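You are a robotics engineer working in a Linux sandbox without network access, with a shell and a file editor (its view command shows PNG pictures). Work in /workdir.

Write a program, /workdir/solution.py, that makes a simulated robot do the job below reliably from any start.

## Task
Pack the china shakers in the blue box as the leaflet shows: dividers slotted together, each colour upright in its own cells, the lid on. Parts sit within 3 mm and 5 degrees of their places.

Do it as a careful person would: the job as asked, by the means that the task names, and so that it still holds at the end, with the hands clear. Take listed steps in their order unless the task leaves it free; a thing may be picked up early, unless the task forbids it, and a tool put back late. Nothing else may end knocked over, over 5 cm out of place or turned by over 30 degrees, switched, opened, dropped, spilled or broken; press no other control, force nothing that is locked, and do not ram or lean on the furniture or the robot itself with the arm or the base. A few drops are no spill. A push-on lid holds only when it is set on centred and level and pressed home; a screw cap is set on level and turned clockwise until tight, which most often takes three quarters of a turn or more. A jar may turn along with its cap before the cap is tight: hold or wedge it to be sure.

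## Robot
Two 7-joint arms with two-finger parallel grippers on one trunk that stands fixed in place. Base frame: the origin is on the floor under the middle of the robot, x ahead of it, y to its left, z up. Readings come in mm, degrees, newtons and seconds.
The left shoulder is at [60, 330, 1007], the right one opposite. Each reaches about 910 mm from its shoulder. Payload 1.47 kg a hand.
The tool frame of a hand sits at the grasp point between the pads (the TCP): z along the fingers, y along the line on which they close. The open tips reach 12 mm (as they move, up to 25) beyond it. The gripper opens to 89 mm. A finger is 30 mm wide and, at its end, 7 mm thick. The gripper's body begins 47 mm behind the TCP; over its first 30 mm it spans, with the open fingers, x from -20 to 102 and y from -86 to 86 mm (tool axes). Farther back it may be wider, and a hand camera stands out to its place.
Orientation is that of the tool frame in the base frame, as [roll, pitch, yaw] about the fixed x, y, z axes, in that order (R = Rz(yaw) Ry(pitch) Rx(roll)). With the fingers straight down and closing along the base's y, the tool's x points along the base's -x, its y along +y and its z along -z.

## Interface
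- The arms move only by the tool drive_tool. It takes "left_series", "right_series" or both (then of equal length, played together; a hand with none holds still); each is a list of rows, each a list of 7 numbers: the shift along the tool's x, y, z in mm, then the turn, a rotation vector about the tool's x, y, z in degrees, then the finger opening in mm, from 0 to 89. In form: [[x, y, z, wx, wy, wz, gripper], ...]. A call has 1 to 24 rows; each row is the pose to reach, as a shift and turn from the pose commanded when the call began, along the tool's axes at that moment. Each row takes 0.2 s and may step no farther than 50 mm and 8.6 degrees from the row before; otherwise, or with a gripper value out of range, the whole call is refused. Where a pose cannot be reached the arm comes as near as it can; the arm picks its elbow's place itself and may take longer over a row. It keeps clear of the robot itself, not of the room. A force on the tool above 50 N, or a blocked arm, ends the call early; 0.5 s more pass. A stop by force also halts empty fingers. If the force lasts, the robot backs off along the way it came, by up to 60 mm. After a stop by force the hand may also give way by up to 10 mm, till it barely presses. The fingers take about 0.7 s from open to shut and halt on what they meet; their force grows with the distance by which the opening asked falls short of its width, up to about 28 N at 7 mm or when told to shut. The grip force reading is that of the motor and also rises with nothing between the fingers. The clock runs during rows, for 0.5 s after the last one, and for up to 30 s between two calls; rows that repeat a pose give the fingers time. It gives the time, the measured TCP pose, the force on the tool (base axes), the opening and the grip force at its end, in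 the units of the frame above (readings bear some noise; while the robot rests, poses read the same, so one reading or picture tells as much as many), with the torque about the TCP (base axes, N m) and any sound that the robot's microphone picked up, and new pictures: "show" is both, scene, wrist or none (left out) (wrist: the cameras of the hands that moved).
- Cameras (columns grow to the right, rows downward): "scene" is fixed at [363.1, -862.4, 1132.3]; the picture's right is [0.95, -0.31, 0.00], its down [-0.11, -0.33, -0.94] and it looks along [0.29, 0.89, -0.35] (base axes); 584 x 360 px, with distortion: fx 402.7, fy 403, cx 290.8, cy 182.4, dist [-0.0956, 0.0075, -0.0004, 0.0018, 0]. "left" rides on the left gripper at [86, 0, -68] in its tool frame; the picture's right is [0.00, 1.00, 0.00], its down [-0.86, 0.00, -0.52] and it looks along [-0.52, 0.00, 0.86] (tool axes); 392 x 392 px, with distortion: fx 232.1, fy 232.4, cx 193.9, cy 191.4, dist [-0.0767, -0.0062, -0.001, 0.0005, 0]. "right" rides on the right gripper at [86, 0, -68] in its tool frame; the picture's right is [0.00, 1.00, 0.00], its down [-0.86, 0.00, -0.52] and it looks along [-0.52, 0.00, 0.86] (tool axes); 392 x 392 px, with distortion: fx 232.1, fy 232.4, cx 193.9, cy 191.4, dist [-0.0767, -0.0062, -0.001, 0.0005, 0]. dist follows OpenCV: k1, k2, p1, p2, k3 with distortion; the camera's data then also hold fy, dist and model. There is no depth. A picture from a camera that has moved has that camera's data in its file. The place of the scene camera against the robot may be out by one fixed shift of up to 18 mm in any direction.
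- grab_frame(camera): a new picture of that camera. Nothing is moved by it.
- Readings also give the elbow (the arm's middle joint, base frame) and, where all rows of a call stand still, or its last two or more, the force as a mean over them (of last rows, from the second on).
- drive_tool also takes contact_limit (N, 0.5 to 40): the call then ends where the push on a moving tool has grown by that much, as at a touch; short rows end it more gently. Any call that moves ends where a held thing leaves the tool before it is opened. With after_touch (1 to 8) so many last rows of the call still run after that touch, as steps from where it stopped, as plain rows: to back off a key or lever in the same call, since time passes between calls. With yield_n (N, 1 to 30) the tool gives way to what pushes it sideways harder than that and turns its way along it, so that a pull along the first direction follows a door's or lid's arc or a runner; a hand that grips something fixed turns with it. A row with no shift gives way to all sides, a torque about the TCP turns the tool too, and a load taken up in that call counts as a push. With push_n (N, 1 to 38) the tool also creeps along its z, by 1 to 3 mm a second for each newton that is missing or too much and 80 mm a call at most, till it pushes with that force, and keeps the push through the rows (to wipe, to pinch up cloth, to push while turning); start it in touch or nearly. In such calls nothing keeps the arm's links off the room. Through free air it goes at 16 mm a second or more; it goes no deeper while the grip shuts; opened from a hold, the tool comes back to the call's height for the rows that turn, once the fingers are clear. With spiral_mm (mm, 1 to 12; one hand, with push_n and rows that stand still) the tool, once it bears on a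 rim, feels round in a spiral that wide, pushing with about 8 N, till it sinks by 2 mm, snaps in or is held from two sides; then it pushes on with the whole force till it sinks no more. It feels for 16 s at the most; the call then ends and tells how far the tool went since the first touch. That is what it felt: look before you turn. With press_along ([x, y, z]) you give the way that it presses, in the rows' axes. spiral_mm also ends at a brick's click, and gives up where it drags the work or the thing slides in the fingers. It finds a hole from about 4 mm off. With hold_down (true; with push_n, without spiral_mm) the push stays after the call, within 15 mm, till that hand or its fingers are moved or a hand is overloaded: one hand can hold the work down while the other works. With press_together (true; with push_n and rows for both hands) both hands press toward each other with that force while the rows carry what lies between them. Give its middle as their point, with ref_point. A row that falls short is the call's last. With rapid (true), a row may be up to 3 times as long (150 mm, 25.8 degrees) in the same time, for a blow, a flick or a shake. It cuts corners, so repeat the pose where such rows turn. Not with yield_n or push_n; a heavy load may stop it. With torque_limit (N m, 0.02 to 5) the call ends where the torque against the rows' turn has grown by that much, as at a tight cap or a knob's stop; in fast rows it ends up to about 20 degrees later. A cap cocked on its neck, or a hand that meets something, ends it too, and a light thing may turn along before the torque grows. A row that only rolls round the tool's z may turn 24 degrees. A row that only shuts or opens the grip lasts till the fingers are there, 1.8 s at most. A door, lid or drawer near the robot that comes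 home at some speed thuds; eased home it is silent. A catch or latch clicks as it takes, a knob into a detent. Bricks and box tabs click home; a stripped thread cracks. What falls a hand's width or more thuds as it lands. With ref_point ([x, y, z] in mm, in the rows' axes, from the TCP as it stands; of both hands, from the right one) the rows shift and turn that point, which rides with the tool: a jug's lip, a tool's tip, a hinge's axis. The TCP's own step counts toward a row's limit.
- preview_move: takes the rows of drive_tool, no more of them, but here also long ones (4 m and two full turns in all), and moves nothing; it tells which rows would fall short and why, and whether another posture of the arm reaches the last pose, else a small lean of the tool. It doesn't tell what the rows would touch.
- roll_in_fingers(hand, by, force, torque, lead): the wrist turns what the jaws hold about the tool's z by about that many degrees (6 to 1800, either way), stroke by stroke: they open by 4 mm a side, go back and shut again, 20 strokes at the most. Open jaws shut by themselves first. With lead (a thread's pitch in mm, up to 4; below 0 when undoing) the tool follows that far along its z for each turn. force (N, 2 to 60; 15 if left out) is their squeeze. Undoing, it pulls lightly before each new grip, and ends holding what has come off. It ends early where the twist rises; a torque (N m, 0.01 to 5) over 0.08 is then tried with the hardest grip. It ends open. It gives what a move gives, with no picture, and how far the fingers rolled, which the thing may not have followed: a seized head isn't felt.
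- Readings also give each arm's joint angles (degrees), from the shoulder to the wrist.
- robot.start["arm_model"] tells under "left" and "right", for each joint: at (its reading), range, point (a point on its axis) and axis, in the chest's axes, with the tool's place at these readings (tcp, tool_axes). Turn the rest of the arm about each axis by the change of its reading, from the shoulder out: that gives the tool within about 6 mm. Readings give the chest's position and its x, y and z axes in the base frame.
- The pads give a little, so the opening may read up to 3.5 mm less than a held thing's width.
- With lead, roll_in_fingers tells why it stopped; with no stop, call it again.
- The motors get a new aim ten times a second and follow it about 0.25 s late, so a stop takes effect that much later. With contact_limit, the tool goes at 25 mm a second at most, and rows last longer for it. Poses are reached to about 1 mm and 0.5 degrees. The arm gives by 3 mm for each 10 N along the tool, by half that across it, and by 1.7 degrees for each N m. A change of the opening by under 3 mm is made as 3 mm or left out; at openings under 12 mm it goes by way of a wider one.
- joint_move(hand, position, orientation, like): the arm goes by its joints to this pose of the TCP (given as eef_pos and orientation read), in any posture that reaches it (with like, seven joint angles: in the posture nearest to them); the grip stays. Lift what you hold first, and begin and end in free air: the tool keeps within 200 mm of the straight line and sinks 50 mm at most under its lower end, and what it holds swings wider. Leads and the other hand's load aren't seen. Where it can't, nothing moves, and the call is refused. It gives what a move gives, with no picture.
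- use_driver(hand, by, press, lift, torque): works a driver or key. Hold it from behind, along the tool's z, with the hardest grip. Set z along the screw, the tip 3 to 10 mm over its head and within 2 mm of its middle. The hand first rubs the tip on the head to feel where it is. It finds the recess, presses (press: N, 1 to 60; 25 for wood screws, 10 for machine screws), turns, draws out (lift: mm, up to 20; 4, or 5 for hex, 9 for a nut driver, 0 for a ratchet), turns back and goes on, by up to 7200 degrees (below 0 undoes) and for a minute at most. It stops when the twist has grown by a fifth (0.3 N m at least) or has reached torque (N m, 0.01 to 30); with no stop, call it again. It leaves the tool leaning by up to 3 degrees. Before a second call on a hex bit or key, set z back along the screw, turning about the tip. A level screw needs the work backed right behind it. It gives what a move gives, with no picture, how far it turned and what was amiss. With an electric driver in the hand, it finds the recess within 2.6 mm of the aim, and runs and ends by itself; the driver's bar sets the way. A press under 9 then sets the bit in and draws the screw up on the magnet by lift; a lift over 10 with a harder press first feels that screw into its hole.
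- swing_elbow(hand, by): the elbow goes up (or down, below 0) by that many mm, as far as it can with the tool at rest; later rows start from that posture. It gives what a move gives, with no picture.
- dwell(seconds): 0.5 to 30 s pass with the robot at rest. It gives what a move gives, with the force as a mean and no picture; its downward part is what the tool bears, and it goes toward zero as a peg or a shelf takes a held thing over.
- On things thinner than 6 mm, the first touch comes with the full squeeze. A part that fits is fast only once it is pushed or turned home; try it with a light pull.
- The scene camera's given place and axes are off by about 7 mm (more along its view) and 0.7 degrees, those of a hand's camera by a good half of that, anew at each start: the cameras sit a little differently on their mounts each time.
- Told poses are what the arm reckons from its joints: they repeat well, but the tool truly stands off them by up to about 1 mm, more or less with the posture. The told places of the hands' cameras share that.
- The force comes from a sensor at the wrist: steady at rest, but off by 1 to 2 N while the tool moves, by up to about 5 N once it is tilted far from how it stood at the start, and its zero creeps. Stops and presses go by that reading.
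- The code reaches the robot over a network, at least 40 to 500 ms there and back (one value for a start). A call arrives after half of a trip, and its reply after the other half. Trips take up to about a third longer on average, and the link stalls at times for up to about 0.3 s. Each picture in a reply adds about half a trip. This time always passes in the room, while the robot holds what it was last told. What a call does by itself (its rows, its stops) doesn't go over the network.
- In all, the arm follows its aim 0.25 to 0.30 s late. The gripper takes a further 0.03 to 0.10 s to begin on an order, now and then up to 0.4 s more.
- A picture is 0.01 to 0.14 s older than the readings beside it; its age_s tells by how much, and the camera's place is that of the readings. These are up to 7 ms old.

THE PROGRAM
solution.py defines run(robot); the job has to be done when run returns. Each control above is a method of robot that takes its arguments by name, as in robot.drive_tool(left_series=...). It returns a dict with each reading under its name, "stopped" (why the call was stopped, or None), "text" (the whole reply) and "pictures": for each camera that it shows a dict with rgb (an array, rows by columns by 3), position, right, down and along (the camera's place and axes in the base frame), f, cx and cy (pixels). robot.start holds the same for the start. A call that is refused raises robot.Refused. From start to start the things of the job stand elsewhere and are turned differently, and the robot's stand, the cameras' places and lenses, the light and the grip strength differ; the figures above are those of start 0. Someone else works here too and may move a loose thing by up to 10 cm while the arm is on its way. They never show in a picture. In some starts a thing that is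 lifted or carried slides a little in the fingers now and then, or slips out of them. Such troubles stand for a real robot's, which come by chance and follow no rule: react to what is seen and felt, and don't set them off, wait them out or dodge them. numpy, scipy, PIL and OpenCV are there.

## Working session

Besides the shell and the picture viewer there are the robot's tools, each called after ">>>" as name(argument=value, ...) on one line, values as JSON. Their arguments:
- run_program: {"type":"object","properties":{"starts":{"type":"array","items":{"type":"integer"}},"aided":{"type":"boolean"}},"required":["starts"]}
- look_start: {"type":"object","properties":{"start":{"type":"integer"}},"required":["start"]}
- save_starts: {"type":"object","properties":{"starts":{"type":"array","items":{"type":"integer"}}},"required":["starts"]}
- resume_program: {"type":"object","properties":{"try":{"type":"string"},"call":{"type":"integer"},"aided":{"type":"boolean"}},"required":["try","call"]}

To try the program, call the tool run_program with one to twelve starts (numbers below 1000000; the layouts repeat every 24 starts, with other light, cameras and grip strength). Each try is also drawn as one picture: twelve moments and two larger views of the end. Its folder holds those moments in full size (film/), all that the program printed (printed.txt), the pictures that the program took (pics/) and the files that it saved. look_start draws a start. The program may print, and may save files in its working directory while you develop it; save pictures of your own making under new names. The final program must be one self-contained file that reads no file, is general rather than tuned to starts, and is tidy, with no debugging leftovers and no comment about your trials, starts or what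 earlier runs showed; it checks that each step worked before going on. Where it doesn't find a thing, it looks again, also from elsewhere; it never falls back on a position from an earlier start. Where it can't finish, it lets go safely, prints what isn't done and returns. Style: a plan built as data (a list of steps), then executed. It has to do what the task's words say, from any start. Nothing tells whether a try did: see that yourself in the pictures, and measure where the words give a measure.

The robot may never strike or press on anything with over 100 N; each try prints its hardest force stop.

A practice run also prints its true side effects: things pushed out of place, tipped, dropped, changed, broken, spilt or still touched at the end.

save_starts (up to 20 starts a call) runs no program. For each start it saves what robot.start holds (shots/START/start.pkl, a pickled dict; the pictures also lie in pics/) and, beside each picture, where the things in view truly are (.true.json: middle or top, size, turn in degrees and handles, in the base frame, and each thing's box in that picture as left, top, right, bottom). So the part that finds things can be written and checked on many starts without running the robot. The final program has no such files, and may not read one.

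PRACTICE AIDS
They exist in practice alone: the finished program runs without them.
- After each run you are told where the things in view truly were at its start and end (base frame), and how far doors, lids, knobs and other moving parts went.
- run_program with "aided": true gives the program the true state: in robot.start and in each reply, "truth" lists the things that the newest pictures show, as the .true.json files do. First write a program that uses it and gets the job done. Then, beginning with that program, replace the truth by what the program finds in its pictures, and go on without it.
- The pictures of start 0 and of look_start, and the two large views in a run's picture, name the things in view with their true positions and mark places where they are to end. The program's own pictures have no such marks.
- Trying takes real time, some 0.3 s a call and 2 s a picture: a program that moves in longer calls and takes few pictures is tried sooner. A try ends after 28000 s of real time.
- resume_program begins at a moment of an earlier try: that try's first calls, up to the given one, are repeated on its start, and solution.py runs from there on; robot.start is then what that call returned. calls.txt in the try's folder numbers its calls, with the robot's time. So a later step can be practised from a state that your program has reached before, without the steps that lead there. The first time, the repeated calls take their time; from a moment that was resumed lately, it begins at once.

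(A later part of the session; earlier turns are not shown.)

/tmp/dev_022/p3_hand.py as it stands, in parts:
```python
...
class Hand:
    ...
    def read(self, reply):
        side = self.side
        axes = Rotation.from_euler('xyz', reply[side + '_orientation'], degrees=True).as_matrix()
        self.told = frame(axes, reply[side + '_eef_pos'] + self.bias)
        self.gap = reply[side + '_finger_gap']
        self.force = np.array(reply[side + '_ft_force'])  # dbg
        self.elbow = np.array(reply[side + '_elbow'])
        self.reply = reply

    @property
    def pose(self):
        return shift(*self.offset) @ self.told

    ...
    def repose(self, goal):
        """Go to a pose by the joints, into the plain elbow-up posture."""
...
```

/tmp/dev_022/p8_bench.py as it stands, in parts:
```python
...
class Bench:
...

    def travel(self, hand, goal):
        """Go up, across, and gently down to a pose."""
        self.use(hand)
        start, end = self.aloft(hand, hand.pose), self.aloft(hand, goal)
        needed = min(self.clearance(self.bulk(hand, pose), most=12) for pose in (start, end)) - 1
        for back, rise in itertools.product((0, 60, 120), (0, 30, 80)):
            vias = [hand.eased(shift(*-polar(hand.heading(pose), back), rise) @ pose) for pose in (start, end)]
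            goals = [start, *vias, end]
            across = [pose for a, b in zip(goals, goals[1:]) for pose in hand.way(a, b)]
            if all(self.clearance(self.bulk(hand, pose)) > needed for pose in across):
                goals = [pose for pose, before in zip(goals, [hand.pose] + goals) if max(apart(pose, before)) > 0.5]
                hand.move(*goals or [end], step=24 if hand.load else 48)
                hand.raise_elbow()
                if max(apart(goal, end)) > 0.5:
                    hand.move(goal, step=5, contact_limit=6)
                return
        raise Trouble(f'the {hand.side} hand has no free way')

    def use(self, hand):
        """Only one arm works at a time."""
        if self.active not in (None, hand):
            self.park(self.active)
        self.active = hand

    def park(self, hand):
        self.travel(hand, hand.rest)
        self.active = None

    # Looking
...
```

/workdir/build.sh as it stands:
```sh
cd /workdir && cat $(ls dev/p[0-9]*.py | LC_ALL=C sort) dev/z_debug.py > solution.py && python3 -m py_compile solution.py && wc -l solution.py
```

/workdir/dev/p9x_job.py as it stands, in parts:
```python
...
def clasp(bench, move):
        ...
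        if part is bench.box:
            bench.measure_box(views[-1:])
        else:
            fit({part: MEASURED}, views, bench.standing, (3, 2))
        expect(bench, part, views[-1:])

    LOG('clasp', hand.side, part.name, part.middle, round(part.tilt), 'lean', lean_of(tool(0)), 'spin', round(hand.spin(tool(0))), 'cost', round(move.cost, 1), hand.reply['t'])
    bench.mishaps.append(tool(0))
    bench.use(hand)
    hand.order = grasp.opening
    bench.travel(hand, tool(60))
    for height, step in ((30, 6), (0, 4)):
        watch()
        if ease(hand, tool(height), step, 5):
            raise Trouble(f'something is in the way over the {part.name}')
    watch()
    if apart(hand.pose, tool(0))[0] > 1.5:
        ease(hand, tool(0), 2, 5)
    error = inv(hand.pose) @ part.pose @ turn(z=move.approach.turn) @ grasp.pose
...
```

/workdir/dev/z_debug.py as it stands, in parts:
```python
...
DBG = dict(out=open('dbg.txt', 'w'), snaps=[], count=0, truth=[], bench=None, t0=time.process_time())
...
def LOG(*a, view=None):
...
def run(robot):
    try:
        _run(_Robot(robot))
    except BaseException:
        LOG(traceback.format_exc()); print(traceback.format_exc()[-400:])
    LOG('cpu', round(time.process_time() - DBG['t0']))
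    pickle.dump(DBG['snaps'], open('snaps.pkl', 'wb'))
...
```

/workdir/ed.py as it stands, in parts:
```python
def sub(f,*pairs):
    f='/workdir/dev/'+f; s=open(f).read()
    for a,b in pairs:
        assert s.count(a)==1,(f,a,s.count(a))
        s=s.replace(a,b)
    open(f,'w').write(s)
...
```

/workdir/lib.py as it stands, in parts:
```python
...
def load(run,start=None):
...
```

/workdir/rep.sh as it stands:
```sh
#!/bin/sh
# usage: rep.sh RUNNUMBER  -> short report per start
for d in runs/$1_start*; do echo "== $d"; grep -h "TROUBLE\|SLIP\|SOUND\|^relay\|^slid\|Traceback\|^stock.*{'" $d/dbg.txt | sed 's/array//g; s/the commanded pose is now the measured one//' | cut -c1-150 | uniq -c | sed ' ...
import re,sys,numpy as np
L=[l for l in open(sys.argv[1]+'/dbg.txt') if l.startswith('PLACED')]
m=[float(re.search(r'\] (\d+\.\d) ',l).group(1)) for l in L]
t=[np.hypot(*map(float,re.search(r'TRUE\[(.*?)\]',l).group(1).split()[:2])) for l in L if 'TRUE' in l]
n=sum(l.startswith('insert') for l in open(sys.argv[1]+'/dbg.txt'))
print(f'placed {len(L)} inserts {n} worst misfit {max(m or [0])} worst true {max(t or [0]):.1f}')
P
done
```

>>> resume_program(try="022_start54", call=88, aided=true)

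```text
start 54: the program ran to its end; ended at 239 s after 3 calls; force stops 0; side effects: none; picture: runs/023_start54/film.png
truly, at the start (base frame, mm): blue shaker box middle [711.0, 89.0, 763.0], turned 81.0 degrees; long divider middle [765.0, -220.0, 768.0], turned -90.0 degrees; long divider middle [798.0, -220.0, 768.0], turned -90.0 degrees; short divider middle [567.0, 378.0, 768.0], turned -89.0 degrees; short divider middle [597.0, 378.0, 768.0], turned -89.0 degrees; short divider middle [627.0, 378.0, 768.0], turned -89.0 degrees; red china shaker middle [644.0, -319.0, 779.0], turned -90.0 degrees; red china shaker middle [580.0, -121.0, 779.0], turned -90.0 degrees; yellow china shaker middle [869.0, -259.0, 771.0], turned -111.0 degrees; yellow china shaker middle [638.0, -222.0, 779.0], turned 52.0 degrees; blue china shaker middle [534.0, -260.0, 775.0], turned 7.0 degrees; blue china shaker middle [708.0, -121.0, 779.0], turned -90.0 degrees; green china shaker middle [644.0, -121.0, 779.0], turned -90.0 degrees; green china shaker middle [708.0, -319.0, 779.0], turned -90.0 degrees; white china shaker middle [580.0, -187.0, 779.0], turned -90.0 degrees; white china shaker middle [728.0, -261.0, 779.0], turned -96.0 degrees
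truly, at the end (base frame, mm): blue shaker box middle [711.0, 89.0, 763.0], turned 81.0 degrees; long divider middle [765.0, -220.0, 768.0], turned -90.0 degrees; long divider middle [798.0, -220.0, 768.0], turned -90.0 degrees; short divider middle [567.0, 378.0, 768.0], turned -89.0 degrees; short divider middle [597.0, 378.0, 768.0], turned -89.0 degrees; short divider middle [627.0, 378.0, 768.0], turned -89.0 degrees; red china shaker middle [644.0, -319.0, 779.0], turned -90.0 degrees; red china shaker middle [580.0, -121.0, 779.0], turned -90.0 degrees; yellow china shaker middle [869.0, -259.0, 771.0], turned -111.0 degrees; yellow china shaker middle [638.0, -222.0, 779.0], turned 52.0 degrees; blue china shaker middle [582.0, 219.0, 771.0], turned -54.0 degrees; blue china shaker middle [708.0, -121.0, 779.0], turned -90.0 degrees; green china shaker middle [644.0, -121.0, 779.0], turned -90.0 degrees; green china shaker middle [708.0, -319.0, 779.0], turned -90.0 degrees; white china shaker middle [580.0, -187.0, 779.0], turned -90.0 degrees; white china shaker middle [728.0, -261.0, 779.0], turned -96.0 degrees
{'stopped': None, 't': 235.9, 'left_eef_pos': [401.9, 402.8, 1050.7], 'left_orientation': [-179.9, 0.1, 12.2], 'left_ft_force': [-0.3, -0.5, 0.2], 'left_wrist_torque': [0.08, -0.04, -0.01], 'left_finger_gap': 0.0, 'left_grasp_force': 22.8, 'left_joint angles': [17.3, -27.9, -23.2, 127.2, -10.9, 79.0, 10.8], 'left_elbow': [-23.8, 378.0, 1288.9], 'right_eef_pos': [628.7, -208.1, 1029.2], 'right_orientation': [179.8, -20.2, 11.9], 'right_ft_force': [-0.5, 0.2, -0.2], 'right_wrist_torque': [-0.03, -0.09, -0.01], 'right_finger_gap': 0.0, 'right_grasp_force': 22.7, 'right_joint angles': [134.3, -10.5, -118.3, 107.0, -13.7, 48.4, 9.5], 'right_elbow': [148.0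, -352.9, 1291.0], 'chest position': [0.1, 0.1, 1007.1], 'chest axes': [[1.0, 0.0, 0.0], [0.0, 1.0, 0.0], [0.0, 0.0, 1.0]], 'taken': ''}
t: 237.8
left_eef_pos: [401.9, 402.8, 1050.7]
left_orientation: [-179.9, 0.1, 12.2]
left_ft_force: [-0.5, -0.1, 0.2]
left_mean force: [-0.29, -0.34, 0.06]
left_wrist_torque: [0.03, -0.07, 0.0]
left_finger_gap: 0.0
left_grasp_force: 22.6
left_joint angles: [17.3, -27.9, -23.2, 127.2, -10.9, 79.0, 10.8]
left_elbow: [-23.8, 378.0, 1288.9]
right_eef_pos: [628.7, -208.2, 1029.1]
right_orientation: [179.8, -20.2, 11.8]
right_ft_force: [-0.3, 0.1, -0.2]
right_mean force: [-0.29, 0.03, -0.24]
right_wrist_torque: [-0.01, -0.05, 0.0]
right_finger_gap: 0.0
right_grasp_force: 22.6
right_joint angles: [134.3, -10.5, -118.3, 107.0, -13.7, 48.3, 9.5]
right_elbow: [148.0, -352.9, 1291.0]
chest position: [0.1, 0.1, 1007.1]
chest axes: [[1.0, 0.0, 0.0], [0.0, 1.0, 0.0], [0.0, 0.0, 1.0]]
{'position': array([ 684.1, -196.7, 1122.6]), 'right': array([ 0.2053, -0.9787,  0.005 ]), 'down': array([-0.961 , -0.2006,  0.1902]), 'along': array([-0.1851, -0.0438, -0.9817]), 'f': 232.1, 'cx': 193.9, 'cy': 191.4, 'fy': 232.4, 'dist': array([-0.0767, -0.0062, -0.001 ,  0.0005,  0.    ]), 'model': 'radial', 'age_s': 0.046}
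```

>>> resume_program(try="022_start54", call=15, aided=true)

```text
start 54: the program ran to its end; ended at 36 s after 3 calls; force stops 0; side effects: none; picture: runs/024_start54/film.png
truly, at the start (base frame, mm): blue shaker box middle [711.0, 89.0, 763.0], turned 81.0 degrees; long divider middle [765.0, -220.0, 768.0], turned -90.0 degrees; long divider middle [798.0, -220.0, 768.0], turned -90.0 degrees; short divider middle [567.0, 378.0, 768.0], turned -89.0 degrees; short divider middle [597.0, 378.0, 768.0], turned -89.0 degrees; short divider middle [627.0, 378.0, 768.0], turned -89.0 degrees; red china shaker middle [644.0, -319.0, 779.0], turned -90.0 degrees; red china shaker middle [580.0, -121.0, 779.0], turned -90.0 degrees; yellow china shaker middle [869.0, -259.0, 771.0], turned -111.0 degrees; yellow china shaker middle [638.0, -222.0, 779.0], turned 52.0 degrees; blue china shaker middle [534.0, -260.0, 775.0], turned 7.0 degrees; blue china shaker middle [708.0, -121.0, 779.0], turned -90.0 degrees; green china shaker middle [644.0, -121.0, 779.0], turned -90.0 degrees; green china shaker middle [708.0, -319.0, 779.0], turned -90.0 degrees; white china shaker middle [580.0, -187.0, 779.0], turned -90.0 degrees; white china shaker middle [728.0, -261.0, 779.0], turned -96.0 degrees
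truly, at the end (base frame, mm): blue shaker box middle [711.0, 89.0, 763.0], turned 81.0 degrees; long divider middle [765.0, -220.0, 768.0], turned -90.0 degrees; long divider middle [798.0, -220.0, 768.0], turned -90.0 degrees; short divider middle [567.0, 378.0, 768.0], turned -89.0 degrees; short divider middle [597.0, 378.0, 768.0], turned -89.0 degrees; short divider middle [627.0, 378.0, 768.0], turned -89.0 degrees; red china shaker middle [644.0, -319.0, 779.0], turned -90.0 degrees; red china shaker middle [580.0, -121.0, 779.0], turned -90.0 degrees; yellow china shaker middle [869.0, -259.0, 771.0], turned -111.0 degrees; yellow china shaker middle [638.0, -222.0, 779.0], turned 52.0 degrees; blue china shaker middle [534.0, -260.0, 775.0], turned 7.0 degrees; blue china shaker middle [708.0, -121.0, 779.0], turned -90.0 degrees; green china shaker middle [644.0, -121.0, 779.0], turned -90.0 degrees; green china shaker middle [708.0, -319.0, 779.0], turned -90.0 degrees; white china shaker middle [580.0, -187.0, 779.0], turned -90.0 degrees; white china shaker middle [728.0, -261.0, 779.0], turned -96.0 degrees
{'stopped': None, 't': 32.7, 'left_eef_pos': [402.2, 403.0, 1050.3], 'left_orientation': [179.9, -0.3, 12.0], 'left_ft_force': [0.2, -0.2, 0.4], 'left_wrist_torque': [0.03, 0.03, -0.01], 'left_finger_gap': 0.0, 'left_grasp_force': 22.8, 'left_joint angles': [4.1, -26.2, -13.0, 127.7, -5.8, 77.7, 5.6], 'left_elbow': [-21.8, 348.0, 1291.9], 'right_eef_pos': [628.1, -208.8, 1029.9], 'right_orientation': [180.0, -19.8, 12.2], 'right_ft_force': [-0.1, 0.1, -0.3], 'right_wrist_torque': [0.0, -0.03, 0.01], 'right_finger_gap': 0.0, 'right_grasp_force': 22.1, 'right_joint angles': [1.9, 5.4, 10.5, 106.8, -1.3, 48.1, 0.7], 'right_elbow': [139.0, -317.9, 1294.0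], 'chest position': [0.1, 0.1, 1007.1], 'chest axes': [[1.0, 0.0, 0.0], [0.0, 1.0, 0.0], [0.0, 0.0, 1.0]], 'taken': ''}
t: 34.6
left_eef_pos: [402.2, 403.0, 1050.3]
left_orientation: [179.9, -0.3, 12.0]
left_ft_force: [0.1, 0.0, 0.1]
left_mean force: [0.13, -0.09, 0.1]
left_wrist_torque: [0.0, 0.01, 0.01]
left_finger_gap: 0.0
left_grasp_force: 22.6
left_joint angles: [4.1, -26.2, -13.0, 127.7, -5.8, 77.7, 5.6]
left_elbow: [-21.8, 348.0, 1291.9]
right_eef_pos: [628.2, -209.0, 1029.9]
right_orientation: [180.0, -19.8, 12.2]
right_ft_force: [0.1, 0.1, -0.4]
right_mean force: [-0.05, 0.09, -0.26]
right_wrist_torque: [0.0, 0.0, 0.01]
right_finger_gap: 0.0
right_grasp_force: 22.0
right_joint angles: [1.9, 5.4, 10.5, 106.8, -1.3, 48.1, 0.7]
right_elbow: [139.0, -317.9, 1294.0]
chest position: [0.1, 0.1, 1007.1]
chest axes: [[1.0, 0.0, 0.0], [0.0, 1.0, 0.0], [0.0, 0.0, 1.0]]
{'position': array([ 684.3, -197.4, 1123. ]), 'right': array([ 2.130e-01, -9.771e-01,  7.000e-04]), 'down': array([-0.9578, -0.2086,  0.1977]), 'along': array([-0.193 , -0.0427, -0.9803]), 'f': 232.1, 'cx': 193.9, 'cy': 191.4, 'fy': 232.4, 'dist': array([-0.0767, -0.0062, -0.001 ,  0.0005,  0.    ]), 'model': 'radial', 'age_s': 0.024}
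```

```bash
cd /workdir; for r in runs/021* runs/022*; do echo -n "$(grep -c swing_elbow $r/calls.txt)/$(grep -c drive_tool $r/calls.txt) "; done; echo; python3 - <<'E'
import pickle,numpy as np
np.set_printoptions(precision=2,suppress=True)
s=pickle.load(open('/workdir/shots/6/start.pkl','rb'))
m=s['arm_model']['right']
for k in m: print(k,np.array(m[k]).tolist())
E
```

```text
8/390 2/405 7/493 5/387 9/383 6/374 2/392 7/227 26/233 45/626 13/479 11/270 3/539 8/240 
at [-52.63, -15.44, 8.22, 117.36, 2.23, 77.95, 134.83]
range [[-175.0, 175.0], [-116.0, 118.0], [-175.0, 175.0], [-3.0, 181.0], [-175.0, 175.0], [-95.0, 178.0], [-175.0, 175.0]]
point [[60.0, -330.0, 0.0], [60.0, -330.0, 0.0], [12.7, -268.0, 282.4], [49.0, -303.3, 296.3], [298.7, -550.2, 300.4], [298.7, -550.2, 300.4], [352.2, -604.0, 203.4]]
axis [[0.0, 0.0, 1.0], [0.7947, 0.6069, 0.0], [-0.1616, 0.2116, 0.9639], [0.703, 0.7102, -0.038], [0.6894, -0.6936, -0.209], [0.7093, 0.7049, 0.0001], [-0.0002, 0.0003, -1.0]]
slides [False, False, False, False, False, False, False]
tcp [352.2, -604.0, 53.6]
tool_axes [[-1.0, 0.0001, 0.0002], [0.0001, 1.0, 0.0003], [-0.0002, 0.0003, -1.0]]
```

```bash
cd /workdir; python3 - <<'E'
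from ed import sub
sub('p3_hand.py',("""        self.elbow = np.array(reply[side + '_elbow'])
""","""        self.elbow = np.array(reply[side + '_elbow'])
        self.wound_up = abs(reply[side + '_joint angles'][2]) > 55
"""))
sub('p8_bench.py',('''    def travel(self, hand, goal):
        """Go up, across, and gently down to a pose."""
        self.use(hand)
        start''','''    def go(self, hand, goal):
        """Go up, across, and gently down to a pose."""
        start'''),
('''    def use(self, hand):
        """Only one arm works at a time."""
        if self.active not in (None, hand):
            self.park(self.active)
        self.active = hand

    def park(self, hand):
        self.travel(hand, hand.rest)
        self.active = None
''','''    def travel(self, hand, goal):
        """Bring a hand to a pose.  An arm that has wound up its shoulder tells its place poorly: it starts afresh."""
        self.use(hand)
        self.go(hand, goal)
        DBG.setdefault('j3', []).append(hand.reply[hand.side + '_joint angles'][2])  # dbg
        if hand.wound_up: LOG('WOUND', hand.side, bool(hand.load), hand.reply[hand.side + '_joint angles'], goal[:3, 3])
        if hand.wound_up and not hand.load:
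            self.go(hand, hand.rest)
            hand.repose(hand.rest)
            self.go(hand, goal)
            LOG('unwound', hand.reply[hand.side + '_joint angles'])

    def use(self, hand):
        """Only one arm works at a time."""
        if self.active not in (None, hand):
            self.go(self.active, self.active.rest)
        self.active = hand
'''))
sub('z_debug.py',("    LOG('cpu',","    LOG('j3', np.percentile(np.abs(DBG.get('j3', [0])), [50, 75, 90, 97, 100]))\n    LOG('cpu',"))
sub('p9x_job.py',("""    bench.use(hand)
    hand.order = grasp.opening
""","""    hand.order = grasp.opening
"""))
E
grep -n "park\|\.use(" dev/p*.py; sh build.sh; sed -i 's/"TROUBLE\\|/"WOUND\\|^j3\\|TROUBLE\\|/' rep.sh; python3 final.py /tmp/f.py; python3 unused.py /tmp/f.py
```

```text
dev/p8_bench.py:118:        self.use(hand)
dev/p9x_job.py:410:    bench.use(None)
2281 solution.py
def run
undefined set()
```

>>> run_program(starts=[84,93,75,78,86,92,72], aided=true)

```text
start 84: the program ran to its end; ended at 1451 s after 578 calls; force stops 0; side effects: sh short1 is still touched; picture: runs/025_start84/film.png
truly, at the start (base frame, mm): blue shaker box middle [632.0, 154.0, 763.0], turned -77.0 degrees; long divider middle [765.0, -170.0, 768.0], turned -90.0 degrees; long divider middle [798.0, -170.0, 768.0], turned -90.0 degrees; short divider middle [554.0, 439.0, 768.0], turned -85.0 degrees; short divider middle [584.0, 442.0, 768.0], turned -85.0 degrees; short divider middle [614.0, 444.0, 768.0], turned -85.0 degrees; red china shaker middle [862.0, -148.0, 771.0], turned 94.0 degrees; red china shaker middle [569.0, -98.0, 779.0], turned -15.0 degrees; yellow china shaker middle [707.0, -227.0, 779.0], turned 4.0 degrees;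 yellow china shaker middle [644.0, -137.0, 779.0], turned -90.0 degrees; blue china shaker middle [530.0, -209.0, 775.0], turned -28.0 degrees; blue china shaker middle [642.0, 8.0, 755.0], turned -167.0 degrees; green china shaker middle [557.0, 38.0, 756.0], turned -169.0 degrees; green china shaker middle [869.0, -243.0, 771.0], turned 14.0 degrees; white china shaker middle [769.0, 21.0, 757.0], turned -158.0 degrees; white china shaker middle [644.0, -203.0, 779.0], turned -90.0 degrees
truly, at the end (base frame, mm): blue shaker box middle [582.0, 439.0, 800.0], turned -174.0 degrees; long divider middle [583.0, 414.0, 801.0], turned -175.0 degrees; long divider middle [579.0, 464.0, 800.0], turned -175.0 degrees; short divider middle [626.0, 443.0, 818.0], turned 95.0 degrees; short divider middle [583.0, 440.0, 825.0], turned -85.0 degrees; short divider middle [615.0, 445.0, 768.0], turned -85.0 degrees; red china shaker middle [862.0, -148.0, 771.0], turned 94.0 degrees; red china shaker middle [568.0, -98.0, 779.0], turned -15.0 degrees; yellow china shaker middle [707.0, -227.0, 779.0], turned 4.0 degrees; yellow china shaker middle [643.0, -137.0, 779.0], turned -90.0 degrees; blue china shaker middle [678.0, -81.0, 779.0], turned -12.0 degrees; blue china shaker middle [696.0, 558.0, 779.0], turned 42.0 degrees; green china shaker middle [679.0, 257.0, 771.0], turned 164.0 degrees; green china shaker middle [869.0, -243.0, 771.0], turned 14.0 degrees; white china shaker middle [572.0, -162.0, 779.0], turned 19.0 degrees; white china shaker middle [642.0, -203.0, 779.0], turned -90.0 degrees
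Setback: the blue is not where it should be.
Setback: the short divider is not where it should be.
Setback: the box is no longer where it was.
Setback: the left hand did not arrive (stopped in row 6 (left hand): the force on the tool changed by as much as was asked; the commanded pose now lies on the row's line, as far along as the tool got).
Setback: the left hand did not arrive (stopped in row 7 (left hand): the force on the tool changed by as much as was asked; the commanded pose now lies on the row's line, as far along as the tool got).
Setback: the left hand did not arrive (stopped in row 7 (left hand): the force on the tool changed by as much as was asked; the commanded pose now lies on the row's line, as far along as the tool got).
Setback: the left hand did not arrive (stopped in row 7 (left hand): the force on the tool changed by as much as was asked; the commanded pose now lies on the row's line, as far along as the tool got).
Setback: the left hand did not arrive (stopped in row 6 (left hand): the force on the tool changed by as much as was asked; the commanded pose now lies on the row's line, as far along as the tool got).
Setback: the left hand did not arrive (stopped in row 8 (left hand): the force on the tool changed by as much as was asked; the commanded pose now lies on the row's line, as far along as the tool got).
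Setback: the left hand did not arrive (stopped in row 7 (left hand): the force on the tool changed by as much as was asked; the commanded pose now lies on the row's line, as far along as the tool got).
Not done: short divider, short divider, red, red, yellow, yellow, blue, blue, green, green, black, black, white, white, lid

start 93: the program ran to its end; ended at 1453 s after 646 calls; force stops 0; side effects: none; picture: runs/025_start93/film.png
truly, at the start (base frame, mm): blue shaker box middle [671.0, 68.0, 763.0], turned -143.0 degrees; long divider middle [765.0, -220.0, 768.0], turned -90.0 degrees; long divider middle [798.0, -220.0, 768.0], turned -90.0 degrees; short divider middle [560.0, 390.0, 768.0], turned -90.0 degrees; short divider middle [590.0, 390.0, 768.0], turned -90.0 degrees; short divider middle [620.0, 390.0, 768.0], turned -90.0 degrees; red china shaker middle [644.0, -319.0, 779.0], turned -90.0 degrees; red china shaker middle [580.0, -121.0, 779.0], turned -90.0 degrees; yellow china shaker middle [862.0, -166.0, 771.0], turned 109.0 degrees; yellow china shaker middle [706.0, -182.0, 779.0], turned -42.0 degrees; blue china shaker middle [580.0, -253.0, 779.0], turned -90.0 degrees; blue china shaker middle [708.0, -121.0, 779.0], turned -90.0 degrees; green china shaker middle [644.0, -121.0, 779.0], turned -90.0 degrees; green china shaker middle [708.0, -319.0, 779.0], turned -90.0 degrees; white china shaker middle [554.0, -176.0, 779.0], turned 167.0 degrees; white china shaker middle [644.0, -253.0, 779.0], turned -90.0 degrees
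truly, at the end (base frame, mm): blue shaker box middle [642.0, 52.0, 763.0], turned -143.0 degrees; long divider middle [657.0, 33.0, 764.0], turned -143.0 degrees; long divider middle [627.0, 73.0, 764.0], turned -143.0 degrees; short divider middle [682.0, 82.0, 764.0], turned 127.0 degrees; short divider middle [642.0, 53.0, 764.0], turned 127.0 degrees; short divider middle [602.0, 23.0, 764.0], turned 126.0 degrees; red china shaker middle [730.0, 57.0, 775.0], turned -69.0 degrees; red china shaker middle [690.0, 28.0, 775.0], turned -84.0 degrees; yellow china shaker middle [612.0, -31.0, 775.0], turned 116.0 degrees; yellow china shaker middle [650.0, -1.0, 775.0], turned -98.0 degrees; blue china shaker middle [661.0, 67.0, 775.0], turned -68.0 degrees; blue china shaker middle [701.0, 97.0, 775.0], turned -53.0 degrees; green china shaker middle [583.0, 9.0, 775.0], turned -68.0 degrees; green china shaker middle [622.0, 37.0, 775.0], turned -113.0 degrees; white china shaker middle [672.0, 135.0, 775.0], turned -173.0 degrees; white china shaker middle [633.0, 107.0, 775.0], turned -68.0 degrees
Setback: the yellow is not where it should be.
The box is packed and closed.

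start 75: the program ran to its end; ended at 1322 s after 629 calls; force stops 0; side effects: none; picture: runs/025_start75/film.png
truly, at the start (base frame, mm): blue shaker box middle [647.0, 79.0, 763.0], turned 92.0 degrees; long divider middle [743.0, -229.0, 768.0], turned -94.0 degrees; long divider middle [776.0, -231.0, 768.0], turned -94.0 degrees; short divider middle [560.0, 390.0, 768.0], turned -90.0 degrees; short divider middle [590.0, 390.0, 768.0], turned -90.0 degrees; short divider middle [620.0, 390.0, 768.0], turned -90.0 degrees; red china shaker middle [875.0, -305.0, 771.0], turned 172.0 degrees; red china shaker middle [546.0, -109.0, 779.0], turned 109.0 degrees; yellow china shaker middle [684.0, -258.0, 779.0], turned -94.0 degrees; yellow china shaker middle [625.0, -187.0, 779.0], turned -94.0 degrees; blue china shaker middle [538.0, -237.0, 779.0], turned -104.0 degrees; blue china shaker middle [717.0, -73.0, 775.0], turned -65.0 degrees; green china shaker middle [612.0, -98.0, 779.0], turned -9.0 degrees; green china shaker middle [679.0, -323.0, 779.0], turned -94.0 degrees; white china shaker middle [561.0, -182.0, 779.0], turned -94.0 degrees; white china shaker middle [596.0, -295.0, 779.0], turned -133.0 degrees
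truly, at the end (base frame, mm): blue shaker box middle [651.0, 79.0, 763.0], turned 92.0 degrees; long divider middle [675.0, 80.0, 764.0], turned -88.0 degrees; long divider middle [625.0, 79.0, 764.0], turned -88.0 degrees; short divider middle [649.0, 128.0, 764.0], turned -179.0 degrees; short divider middle [650.0, 79.0, 764.0], turned -178.0 degrees; short divider middle [652.0, 30.0, 764.0], turned -179.0 degrees; red china shaker middle [698.0, 156.0, 775.0], turned -162.0 degrees; red china shaker middle [699.0, 104.0, 775.0], turned 156.0 degrees; yellow china shaker middle [700.0, 56.0, 775.0], turned -78.0 degrees; yellow china shaker middle [701.0, 6.0, 775.0], turned -63.0 degrees; blue china shaker middle [651.0, 104.0, 775.0], turned -42.0 degrees; blue china shaker middle [649.0, 153.0, 775.0], turned -45.0 degrees; green china shaker middle [653.0, 6.0, 775.0], turned 53.0 degrees; green china shaker middle [651.0, 56.0, 775.0], turned -78.0 degrees; white china shaker middle [601.0, 102.0, 775.0], turned -18.0 degrees; white china shaker middle [600.0, 151.0, 775.0], turned -87.0 degrees
Setback: the red is not where it should be.
The box is packed and closed.

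start 78: the program ran to its end; ended at 1344 s after 606 calls; force stops 0; side effects: none; picture: runs/025_start78/film.png
truly, at the start (base frame, mm): blue shaker box middle [711.0, 89.0, 763.0], turned 81.0 degrees; long divider middle [765.0, -220.0, 768.0], turned -90.0 degrees; long divider middle [798.0, -220.0, 768.0], turned -90.0 degrees; short divider middle [567.0, 378.0, 768.0], turned -89.0 degrees; short divider middle [597.0, 378.0, 768.0], turned -89.0 degrees; short divider middle [627.0, 378.0, 768.0], turned -89.0 degrees; red china shaker middle [644.0, -319.0, 779.0], turned -90.0 degrees; red china shaker middle [580.0, -121.0, 779.0], turned -90.0 degrees; yellow china shaker middle [869.0, -259.0, 771.0], turned -111.0 degrees; yellow china shaker middle [638.0, -222.0, 779.0], turned 52.0 degrees; blue china shaker middle [534.0, -260.0, 775.0], turned 7.0 degrees; blue china shaker middle [708.0, -121.0, 779.0], turned -90.0 degrees; green china shaker middle [644.0, -121.0, 779.0], turned -90.0 degrees; green china shaker middle [708.0, -319.0, 779.0], turned -90.0 degrees; white china shaker middle [580.0, -187.0, 779.0], turned -90.0 degrees; white china shaker middle [728.0, -261.0, 779.0], turned -96.0 degrees
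truly, at the end (base frame, mm): blue shaker box middle [652.0, 41.0, 763.0], turned 81.0 degrees; long divider middle [677.0, 37.0, 764.0], turned -99.0 degrees; long divider middle [628.0, 45.0, 764.0], turned -99.0 degrees; short divider middle [660.0, 89.0, 764.0], turned 171.0 degrees; short divider middle [653.0, 41.0, 764.0], turned 171.0 degrees; short divider middle [645.0, -8.0, 764.0], turned 171.0 degrees; red china shaker middle [713.0, 106.0, 775.0], turned -53.0 degrees; red china shaker middle [704.0, 58.0, 775.0], turned -69.0 degrees; yellow china shaker middle [689.0, -41.0, 775.0], turned -45.0 degrees; yellow china shaker middle [697.0, 9.0, 775.0], turned 44.0 degrees; blue china shaker middle [656.0, 66.0, 775.0], turned -78.0 degrees; blue china shaker middle [663.0, 113.0, 775.0], turned -54.0 degrees; green china shaker middle [641.0, -32.0, 775.0], turned -113.0 degrees; green china shaker middle [649.0, 18.0, 775.0], turned -69.0 degrees; white china shaker middle [608.0, 72.0, 775.0], turned -23.0 degrees; white china shaker middle [615.0, 121.0, 775.0], turned -89.0 degrees
The box is packed and closed.

start 86: the program ran to its end; ended at 1502 s after 646 calls; force stops 0; side effects: none; picture: runs/025_start86/film.png
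truly, at the start (base frame, mm): blue shaker box middle [597.0, 114.0, 763.0], turned 105.0 degrees; long divider middle [765.0, -220.0, 768.0], turned -90.0 degrees; long divider middle [798.0, -220.0, 768.0], turned -90.0 degrees; short divider middle [547.0, 386.0, 768.0], turned -90.0 degrees; short divider middle [577.0, 387.0, 768.0], turned -90.0 degrees; short divider middle [607.0, 387.0, 768.0], turned -90.0 degrees; red china shaker middle [848.0, -162.0, 771.0], turned 62.0 degrees; red china shaker middle [562.0, -104.0, 779.0], turned -180.0 degrees; yellow china shaker middle [708.0, -253.0, 779.0], turned -90.0 degrees; yellow china shaker middle [652.0, -210.0, 779.0], turned -10.0 degrees; blue china shaker middle [580.0, -253.0, 779.0], turned -90.0 degrees; blue china shaker middle [730.0, -39.0, 755.0], turned -1.0 degrees; green china shaker middle [639.0, -17.0, 756.0], turned -9.0 degrees; green china shaker middle [851.0, -240.0, 771.0], turned 1.0 degrees; white china shaker middle [580.0, -187.0, 779.0], turned -90.0 degrees; white china shaker middle [719.0, -330.0, 779.0], turned -56.0 degrees
truly, at the end (base frame, mm): blue shaker box middle [599.0, 114.0, 763.0], turned 105.0 degrees; long divider middle [624.0, 120.0, 764.0], turned -75.0 degrees; long divider middle [575.0, 107.0, 764.0], turned 105.0 degrees; short divider middle [587.0, 162.0, 764.0], turned -165.0 degrees; short divider middle [599.0, 114.0, 764.0], turned -165.0 degrees; short divider middle [612.0, 66.0, 764.0], turned -165.0 degrees; red china shaker middle [627.0, 198.0, 775.0], turned 122.0 degrees; red china shaker middle [639.0, 150.0, 775.0], turned -150.0 degrees; yellow china shaker middle [652.0, 104.0, 775.0], turned -106.0 degrees; yellow china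 shaker middle [664.0, 55.0, 775.0], turned -10.0 degrees; blue china shaker middle [594.0, 138.0, 775.0], turned -44.0 degrees; blue china shaker middle [581.0, 185.0, 775.0], turned 171.0 degrees; green china shaker middle [606.0, 91.0, 775.0], turned -7.0 degrees; green china shaker middle [618.0, 43.0, 775.0], turned 107.0 degrees; white china shaker middle [545.0, 125.0, 775.0], turned -45.0 degrees; white china shaker middle [533.0, 172.0, 775.0], turned -11.0 degrees
The box is packed and closed.

start 92: the program ran to its end; ended at 1298 s after 661 calls; force stops 0; side effects: none; picture: runs/025_start92/film.png
truly, at the start (base frame, mm): blue shaker box middle [674.0, 96.0, 763.0], turned 108.0 degrees; long divider middle [765.0, -220.0, 768.0], turned -90.0 degrees; long divider middle [798.0, -220.0, 768.0], turned -90.0 degrees; short divider middle [560.0, 390.0, 768.0], turned -90.0 degrees; short divider middle [590.0, 390.0, 768.0], turned -90.0 degrees; short divider middle [620.0, 390.0, 768.0], turned -90.0 degrees; red china shaker middle [644.0, -319.0, 779.0], turned -90.0 degrees; red china shaker middle [509.0, -43.0, 759.0], turned -136.0 degrees; yellow china shaker middle [708.0, -253.0, 779.0], turned -90.0 degrees; yellow china shaker middle [644.0, -187.0, 779.0], turned -90.0 degrees; blue china shaker middle [557.0, -254.0, 779.0], turned 13.0 degrees; blue china shaker middle [790.0, -405.0, 755.0], turned 5.0 degrees; green china shaker middle [691.0, -38.0, 765.0], turned 76.0 degrees; green china shaker middle [708.0, -319.0, 779.0], turned -90.0 degrees; white china shaker middle [580.0, -187.0, 779.0], turned -90.0 degrees; white china shaker middle [644.0, -253.0, 779.0], turned -90.0 degrees
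truly, at the end (base frame, mm): blue shaker box middle [631.0, 62.0, 763.0], turned 108.0 degrees; long divider middle [654.0, 70.0, 764.0], turned -72.0 degrees; long divider middle [607.0, 54.0, 764.0], turned -72.0 degrees; short divider middle [615.0, 109.0, 764.0], turned -162.0 degrees; short divider middle [630.0, 62.0, 764.0], turned -162.0 degrees; short divider middle [646.0, 15.0, 764.0], turned -162.0 degrees; red china shaker middle [669.0, 101.0, 775.0], turned -72.0 degrees; red china shaker middle [653.0, 147.0, 775.0], turned -167.0 degrees; yellow china shaker middle [684.0, 53.0, 775.0], turned -57.0 degrees; yellow china shaker middle [700.0, 6.0, 775.0], turned -42.0 degrees; blue china shaker middle [607.0, 132.0, 775.0], turned 30.0 degrees; blue china shaker middle [623.0, 85.0, 775.0], turned 102.0 degrees; green china shaker middle [653.0, -9.0, 775.0], turned 10.0 degrees; green china shaker middle [639.0, 38.0, 775.0], turned -57.0 degrees; white china shaker middle [577.0, 70.0, 775.0], turned -39.0 degrees; white china shaker middle [561.0, 116.0, 775.0], turned -68.0 degrees
The box is packed and closed.

start 72: the program ran to its end; ended at 1491 s after 603 calls; force stops 1, the hardest at 50 N; side effects: none; picture: runs/025_start72/film.png
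truly, at the start (base frame, mm): blue shaker box middle [685.0, 63.0, 763.0], turned 86.0 degrees; long divider middle [770.0, -221.0, 768.0], turned -91.0 degrees; long divider middle [803.0, -222.0, 768.0], turned -91.0 degrees; short divider middle [554.0, 385.0, 768.0], turned -82.0 degrees; short divider middle [584.0, 389.0, 768.0], turned -82.0 degrees; short divider middle [614.0, 393.0, 768.0], turned -82.0 degrees; red china shaker middle [647.0, -318.0, 779.0], turned -91.0 degrees; red china shaker middle [499.0, -78.0, 759.0], turned 84.0 degrees; yellow china shaker middle [712.0, -253.0, 779.0], turned -91.0 degrees; yellow china shaker middle [868.0, -199.0, 771.0], turned -88.0 degrees; blue china shaker middle [584.0, -250.0, 779.0], turned -91.0 degrees; blue china shaker middle [715.0, -121.0, 779.0], turned -91.0 degrees; green china shaker middle [652.0, -150.0, 779.0], turned 161.0 degrees; green china shaker middle [726.0, -344.0, 779.0], turned -169.0 degrees; white china shaker middle [574.0, -180.0, 779.0], turned 158.0 degrees; white china shaker middle [648.0, -252.0, 779.0], turned -91.0 degrees
truly, at the end (base frame, mm): blue shaker box middle [657.0, 30.0, 763.0], turned 86.0 degrees; long divider middle [682.0, 28.0, 764.0], turned -94.0 degrees; long divider middle [632.0, 31.0, 764.0], turned -94.0 degrees; short divider middle [660.0, 79.0, 764.0], turned -4.0 degrees; short divider middle [657.0, 30.0, 764.0], turned -3.0 degrees; short divider middle [654.0, -20.0, 764.0], turned -3.0 degrees; red china shaker middle [707.0, 50.0, 775.0], turned -49.0 degrees; red china shaker middle [710.0, 100.0, 775.0], turned 59.0 degrees; yellow china shaker middle [704.0, 2.0, 775.0], turned -66.0 degrees; yellow china shaker middle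 [701.0, -47.0, 775.0], turned -32.0 degrees; blue china shaker middle [659.0, 54.0, 775.0], turned -95.0 degrees; blue china shaker middle [662.0, 104.0, 775.0], turned -95.0 degrees; green china shaker middle [652.0, -44.0, 775.0], turned 143.0 degrees; green china shaker middle [656.0, 5.0, 775.0], turned -172.0 degrees; white china shaker middle [610.0, 58.0, 775.0], turned -176.0 degrees; white china shaker middle [614.0, 107.0, 775.0], turned -95.0 degrees
The box is packed and closed.
```

```bash
cd /workdir; ./rep.sh 025 | grep -v "^relay\|did not arrive" | cut -c1-130; awk '/PLACED short/{f=1} f{print; n++} n>62{exit}' runs/025_start84/dbg.txt | cut -c1-170
```

```text
== runs/025_start72
slid None [1.4 1.2 2.] [685.9 65.3 739.9 -93.7] [653.9 33.3 739.9 -93.7]
j3 [10.8 22.6 26.6 33.5 38.4]
placed 18 inserts 18 worst misfit 0.5 worst true 2.0
== runs/025_start75
TROUBLE the red is not where it should be
j3 [10.1 18.8 28.1 33.3 39.1]
placed 18 inserts 18 worst misfit 0.9 worst true 2.5
== runs/025_start78
WOUND right False [64.8, -14.4, -55.9, 140.1, -19.5, 37.8, 14.7] [493.6 -266.6 905.]
slid None [-0.1 0.3 0.4] [711.6 87.7 740. -99.] [647.6 39.7 740. -99.]
j3 [12.1 24.2 31. 40.2 55.9]
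placed 18 inserts 18 worst misfit 0.8 worst true 1.4
== runs/025_start84
WOUND left False [-111.9, -16.0, 142.4, 118.4, 15.1, 37.7, 81.2] [527.6 40.1 886.9]
TROUBLE the blue is not where it should be
SLIP stopped in row 5 (left hand): the held thing left the tool;  0.0
slid None [-0.4 -0.4 -0.4] [632.8 154.2 740.4 -77.4] [680.8 90.2 740.4 -89.4]
slid None [0.6 0. 0.] [681.4 91.5 739.9 -89.1] [617.4 91.5 739.9 -89.1]
TROUBLE the short divider is not where it should be
TROUBLE the box is no longer where it was
j3 [13.9 20.7 28.8 42.4 142.4]
placed 3 inserts 5 worst misfit 0.3 worst true 0.8
== runs/025_start86
j3 [11.9 19.4 29.2 33.3 49.8]
placed 18 inserts 18 worst misfit 0.9 worst true 2.1
== runs/025_start92
slid None [0.4 0.4 -0.1] [674.1 94.5 739.9 -72.2] [626.1 62.5 739.9 -72.2]
j3 [14.4 26.1 32.8 38.9 41.9]
placed 18 inserts 18 worst misfit 0.7 worst true 2.3
== runs/025_start93
stock 22 20 {'black': 1} 105.0
slid None [0.3 0.1 0.2] [672.5 68.2 740. -143.1] [640.5 52.2 740. -143.1]
TROUBLE the yellow is not where it should be
j3 [10.9 19.5 25.9 32.5 40.6]
placed 18 inserts 18 worst misfit 0.5 worst true 1.9
PLACED short divider [0.3 -0.2 -0.3] [-0.2 -0.6 -0.6] 0.3 TRUE[-0. -0.1 0.] t0 1195.8
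#112 see short divider [583.7 442.4 767.6] 2 0.77 436 true[-0.7 -0.4 0.4] t0 y0.1
clasp left short divider [583.7 442.4 767.6] 2 lean [-0.5 -1.6] spin 83 cost 12.2 1208.7
#113 see short divider [583.6 442.2 767.5] 2 0.35 102 true[-0.6 -0.2 0.5] t0 y0.5
TROUBLE the short divider is not where it should be
stock 22 13 {} 1298.9
#114 see short divider [583.6 442.4 766.9] 2 0.75 393 true[-0.6 -0.4 1.1] t0 y0.2
clasp left short divider [583.6 442.4 766.9] 2 lean [-0.1 -1.6] spin -97 cost 12.5 1346.6
#115 see short divider [585.3 442.8 766.9] 2 0.67 102 true[-2.3 -0.8 1.1] t0 y0.2
#116 see short divider [585.5 443. 767.1] 2 0.53 114 true[-2.5 -1. 0.9] t0 y0.1
#117 see short divider [585.7 443. 767.4] 2 0.52 104 true[-2.7 -1. 0.6] t0 y0.1
shut 2.7 3 [-0. -0.3 -0.5] [0.2 -0.1 -0.2] F [-0.3 0.5 0.]
#118 grip short divider [0. -0. 0.] [0. 0. 0.] 0.29 true[-1.1 -1.5 1.2] t0 y0.3
inland [585.2 443.] [585.2 443.]
insert short divider (0, 0) lean [0.1 0.] spin 24 slack 100
#119 grip short divider [-0. -0.2 5.9] [-0. -0.3 -0.5] 0.37 true[-0.5 -0.6 6.5] t2 y-0.1
#120 measure_box [-0.1 1.2 -0.9 0.] 1.0 245 true[-0.7 -1.3 0.3] t0 y0.1
#121 grip short divider [-0.4 -0.7 -0.9] [-0.2 3.1 -0.9] 0.41 true[-0.1 -1.6 -0.1] t1 y-0.5
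#122 measure_box [-0. 0.3 0.1 0.] 1.0 225 true[-0.7 -1.6 0.2] t0 y0.0
miss [0.6 -0.1 7.3] [-0.3 -3.6 0.6] TRUE[0. 0. 56.] t1
#123 grip short divider [-0.4 -0.4 -0.7] [-0.1 3.1 -0.] 0.42 true[-0.1 -1.5 0.1] t5 y0.1
#124 measure_box [0.1 -0. 0.1 0.] 1.0 210 true[-0.8 -1.6 0.1] t0 y0.0
miss [0.3 0. 0.] [0.5 -0.1 -1.1] TRUE[0. 1. 49.] t5
#125 grip short divider [-0.4 -0.2 -0.7] [0. 3.1 -0.5] 0.52 true[-0.3 -1.1 0.1] t5 y-0.4
#126 measure_box [0.2 0. -0.1 0.] 1.0 210 true[-1. -1.7 0.2] t0 y0.0
miss [0.3 -0.5 0.1] [0.3 -0. 0.5] TRUE[0. 1. 49.] t5
ease row 8 (left hand): F changed by as much [0.3 0.6 8.7] 0.4 F [-0.1 0.9 -0.7] gap 2.7
touched 14.7
insert short divider (0, 0) lean [-3.2 -0.4] spin 23 slack 87
#127 grip short divider [-1.6 -0.7 -1.2] [-0.3 -5.4 0.1] 0.51 true[0.9 -1. -0.4] t5 y-0.2
#128 measure_box [-1.3 -1.1 -0. -0.4] 0.11 246 true[0.4 -0.6 71.3] t1 y-0.6
find_box [599. 243.2 740. 0.5] 0.16350733485202873 352
find_box [662.7 -1.3 740. 88.3] 0.23848664919473908 250
find_box [624. 110.9 740. 90.4] 0.23329062492599278 312
find_box [511. 87.4 740. 177.9] 0.2106008669554309 319
find_box [613.7 113.3 740. 136.6] 0.11701044066005067 284
find_box [547.8 175.4 740. 136.8] 0.08100240908912497 254
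TROUBLE the box is no longer where it was
TROUBLE the left hand did not arrive (stopped in row 6 (left hand): the force on the tool changed by as much as was asked; the commanded pose now lies on the row's line, 
TROUBLE the left hand did not arrive (stopped in row 7 (left hand): the force on the tool changed by as much as was asked; the commanded pose now lies on the row's line, 
TROUBLE the left hand did not arrive (stopped in row 7 (left hand): the force on the tool changed by as much as was asked; the commanded pose now lies on the row's line, 
TROUBLE the left hand did not arrive (stopped in row 7 (left hand): the force on the tool changed by as much as was asked; the commanded pose now lies on the row's line, 
TROUBLE the left hand did not arrive (stopped in row 6 (left hand): the force on the tool changed by as much as was asked; the commanded pose now lies on the row's line, 
TROUBLE the left hand did not arrive (stopped in row 8 (left hand): the force on the tool changed by as much as was asked; the commanded pose now lies on the row's line, 
TROUBLE the left hand did not arrive (stopped in row 7 (left hand): the force on the tool changed by as much as was asked; the commanded pose now lies on the row's line, 
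j3 [13.9 20.7 28.8 42.4 142.4]
cpu 264
```

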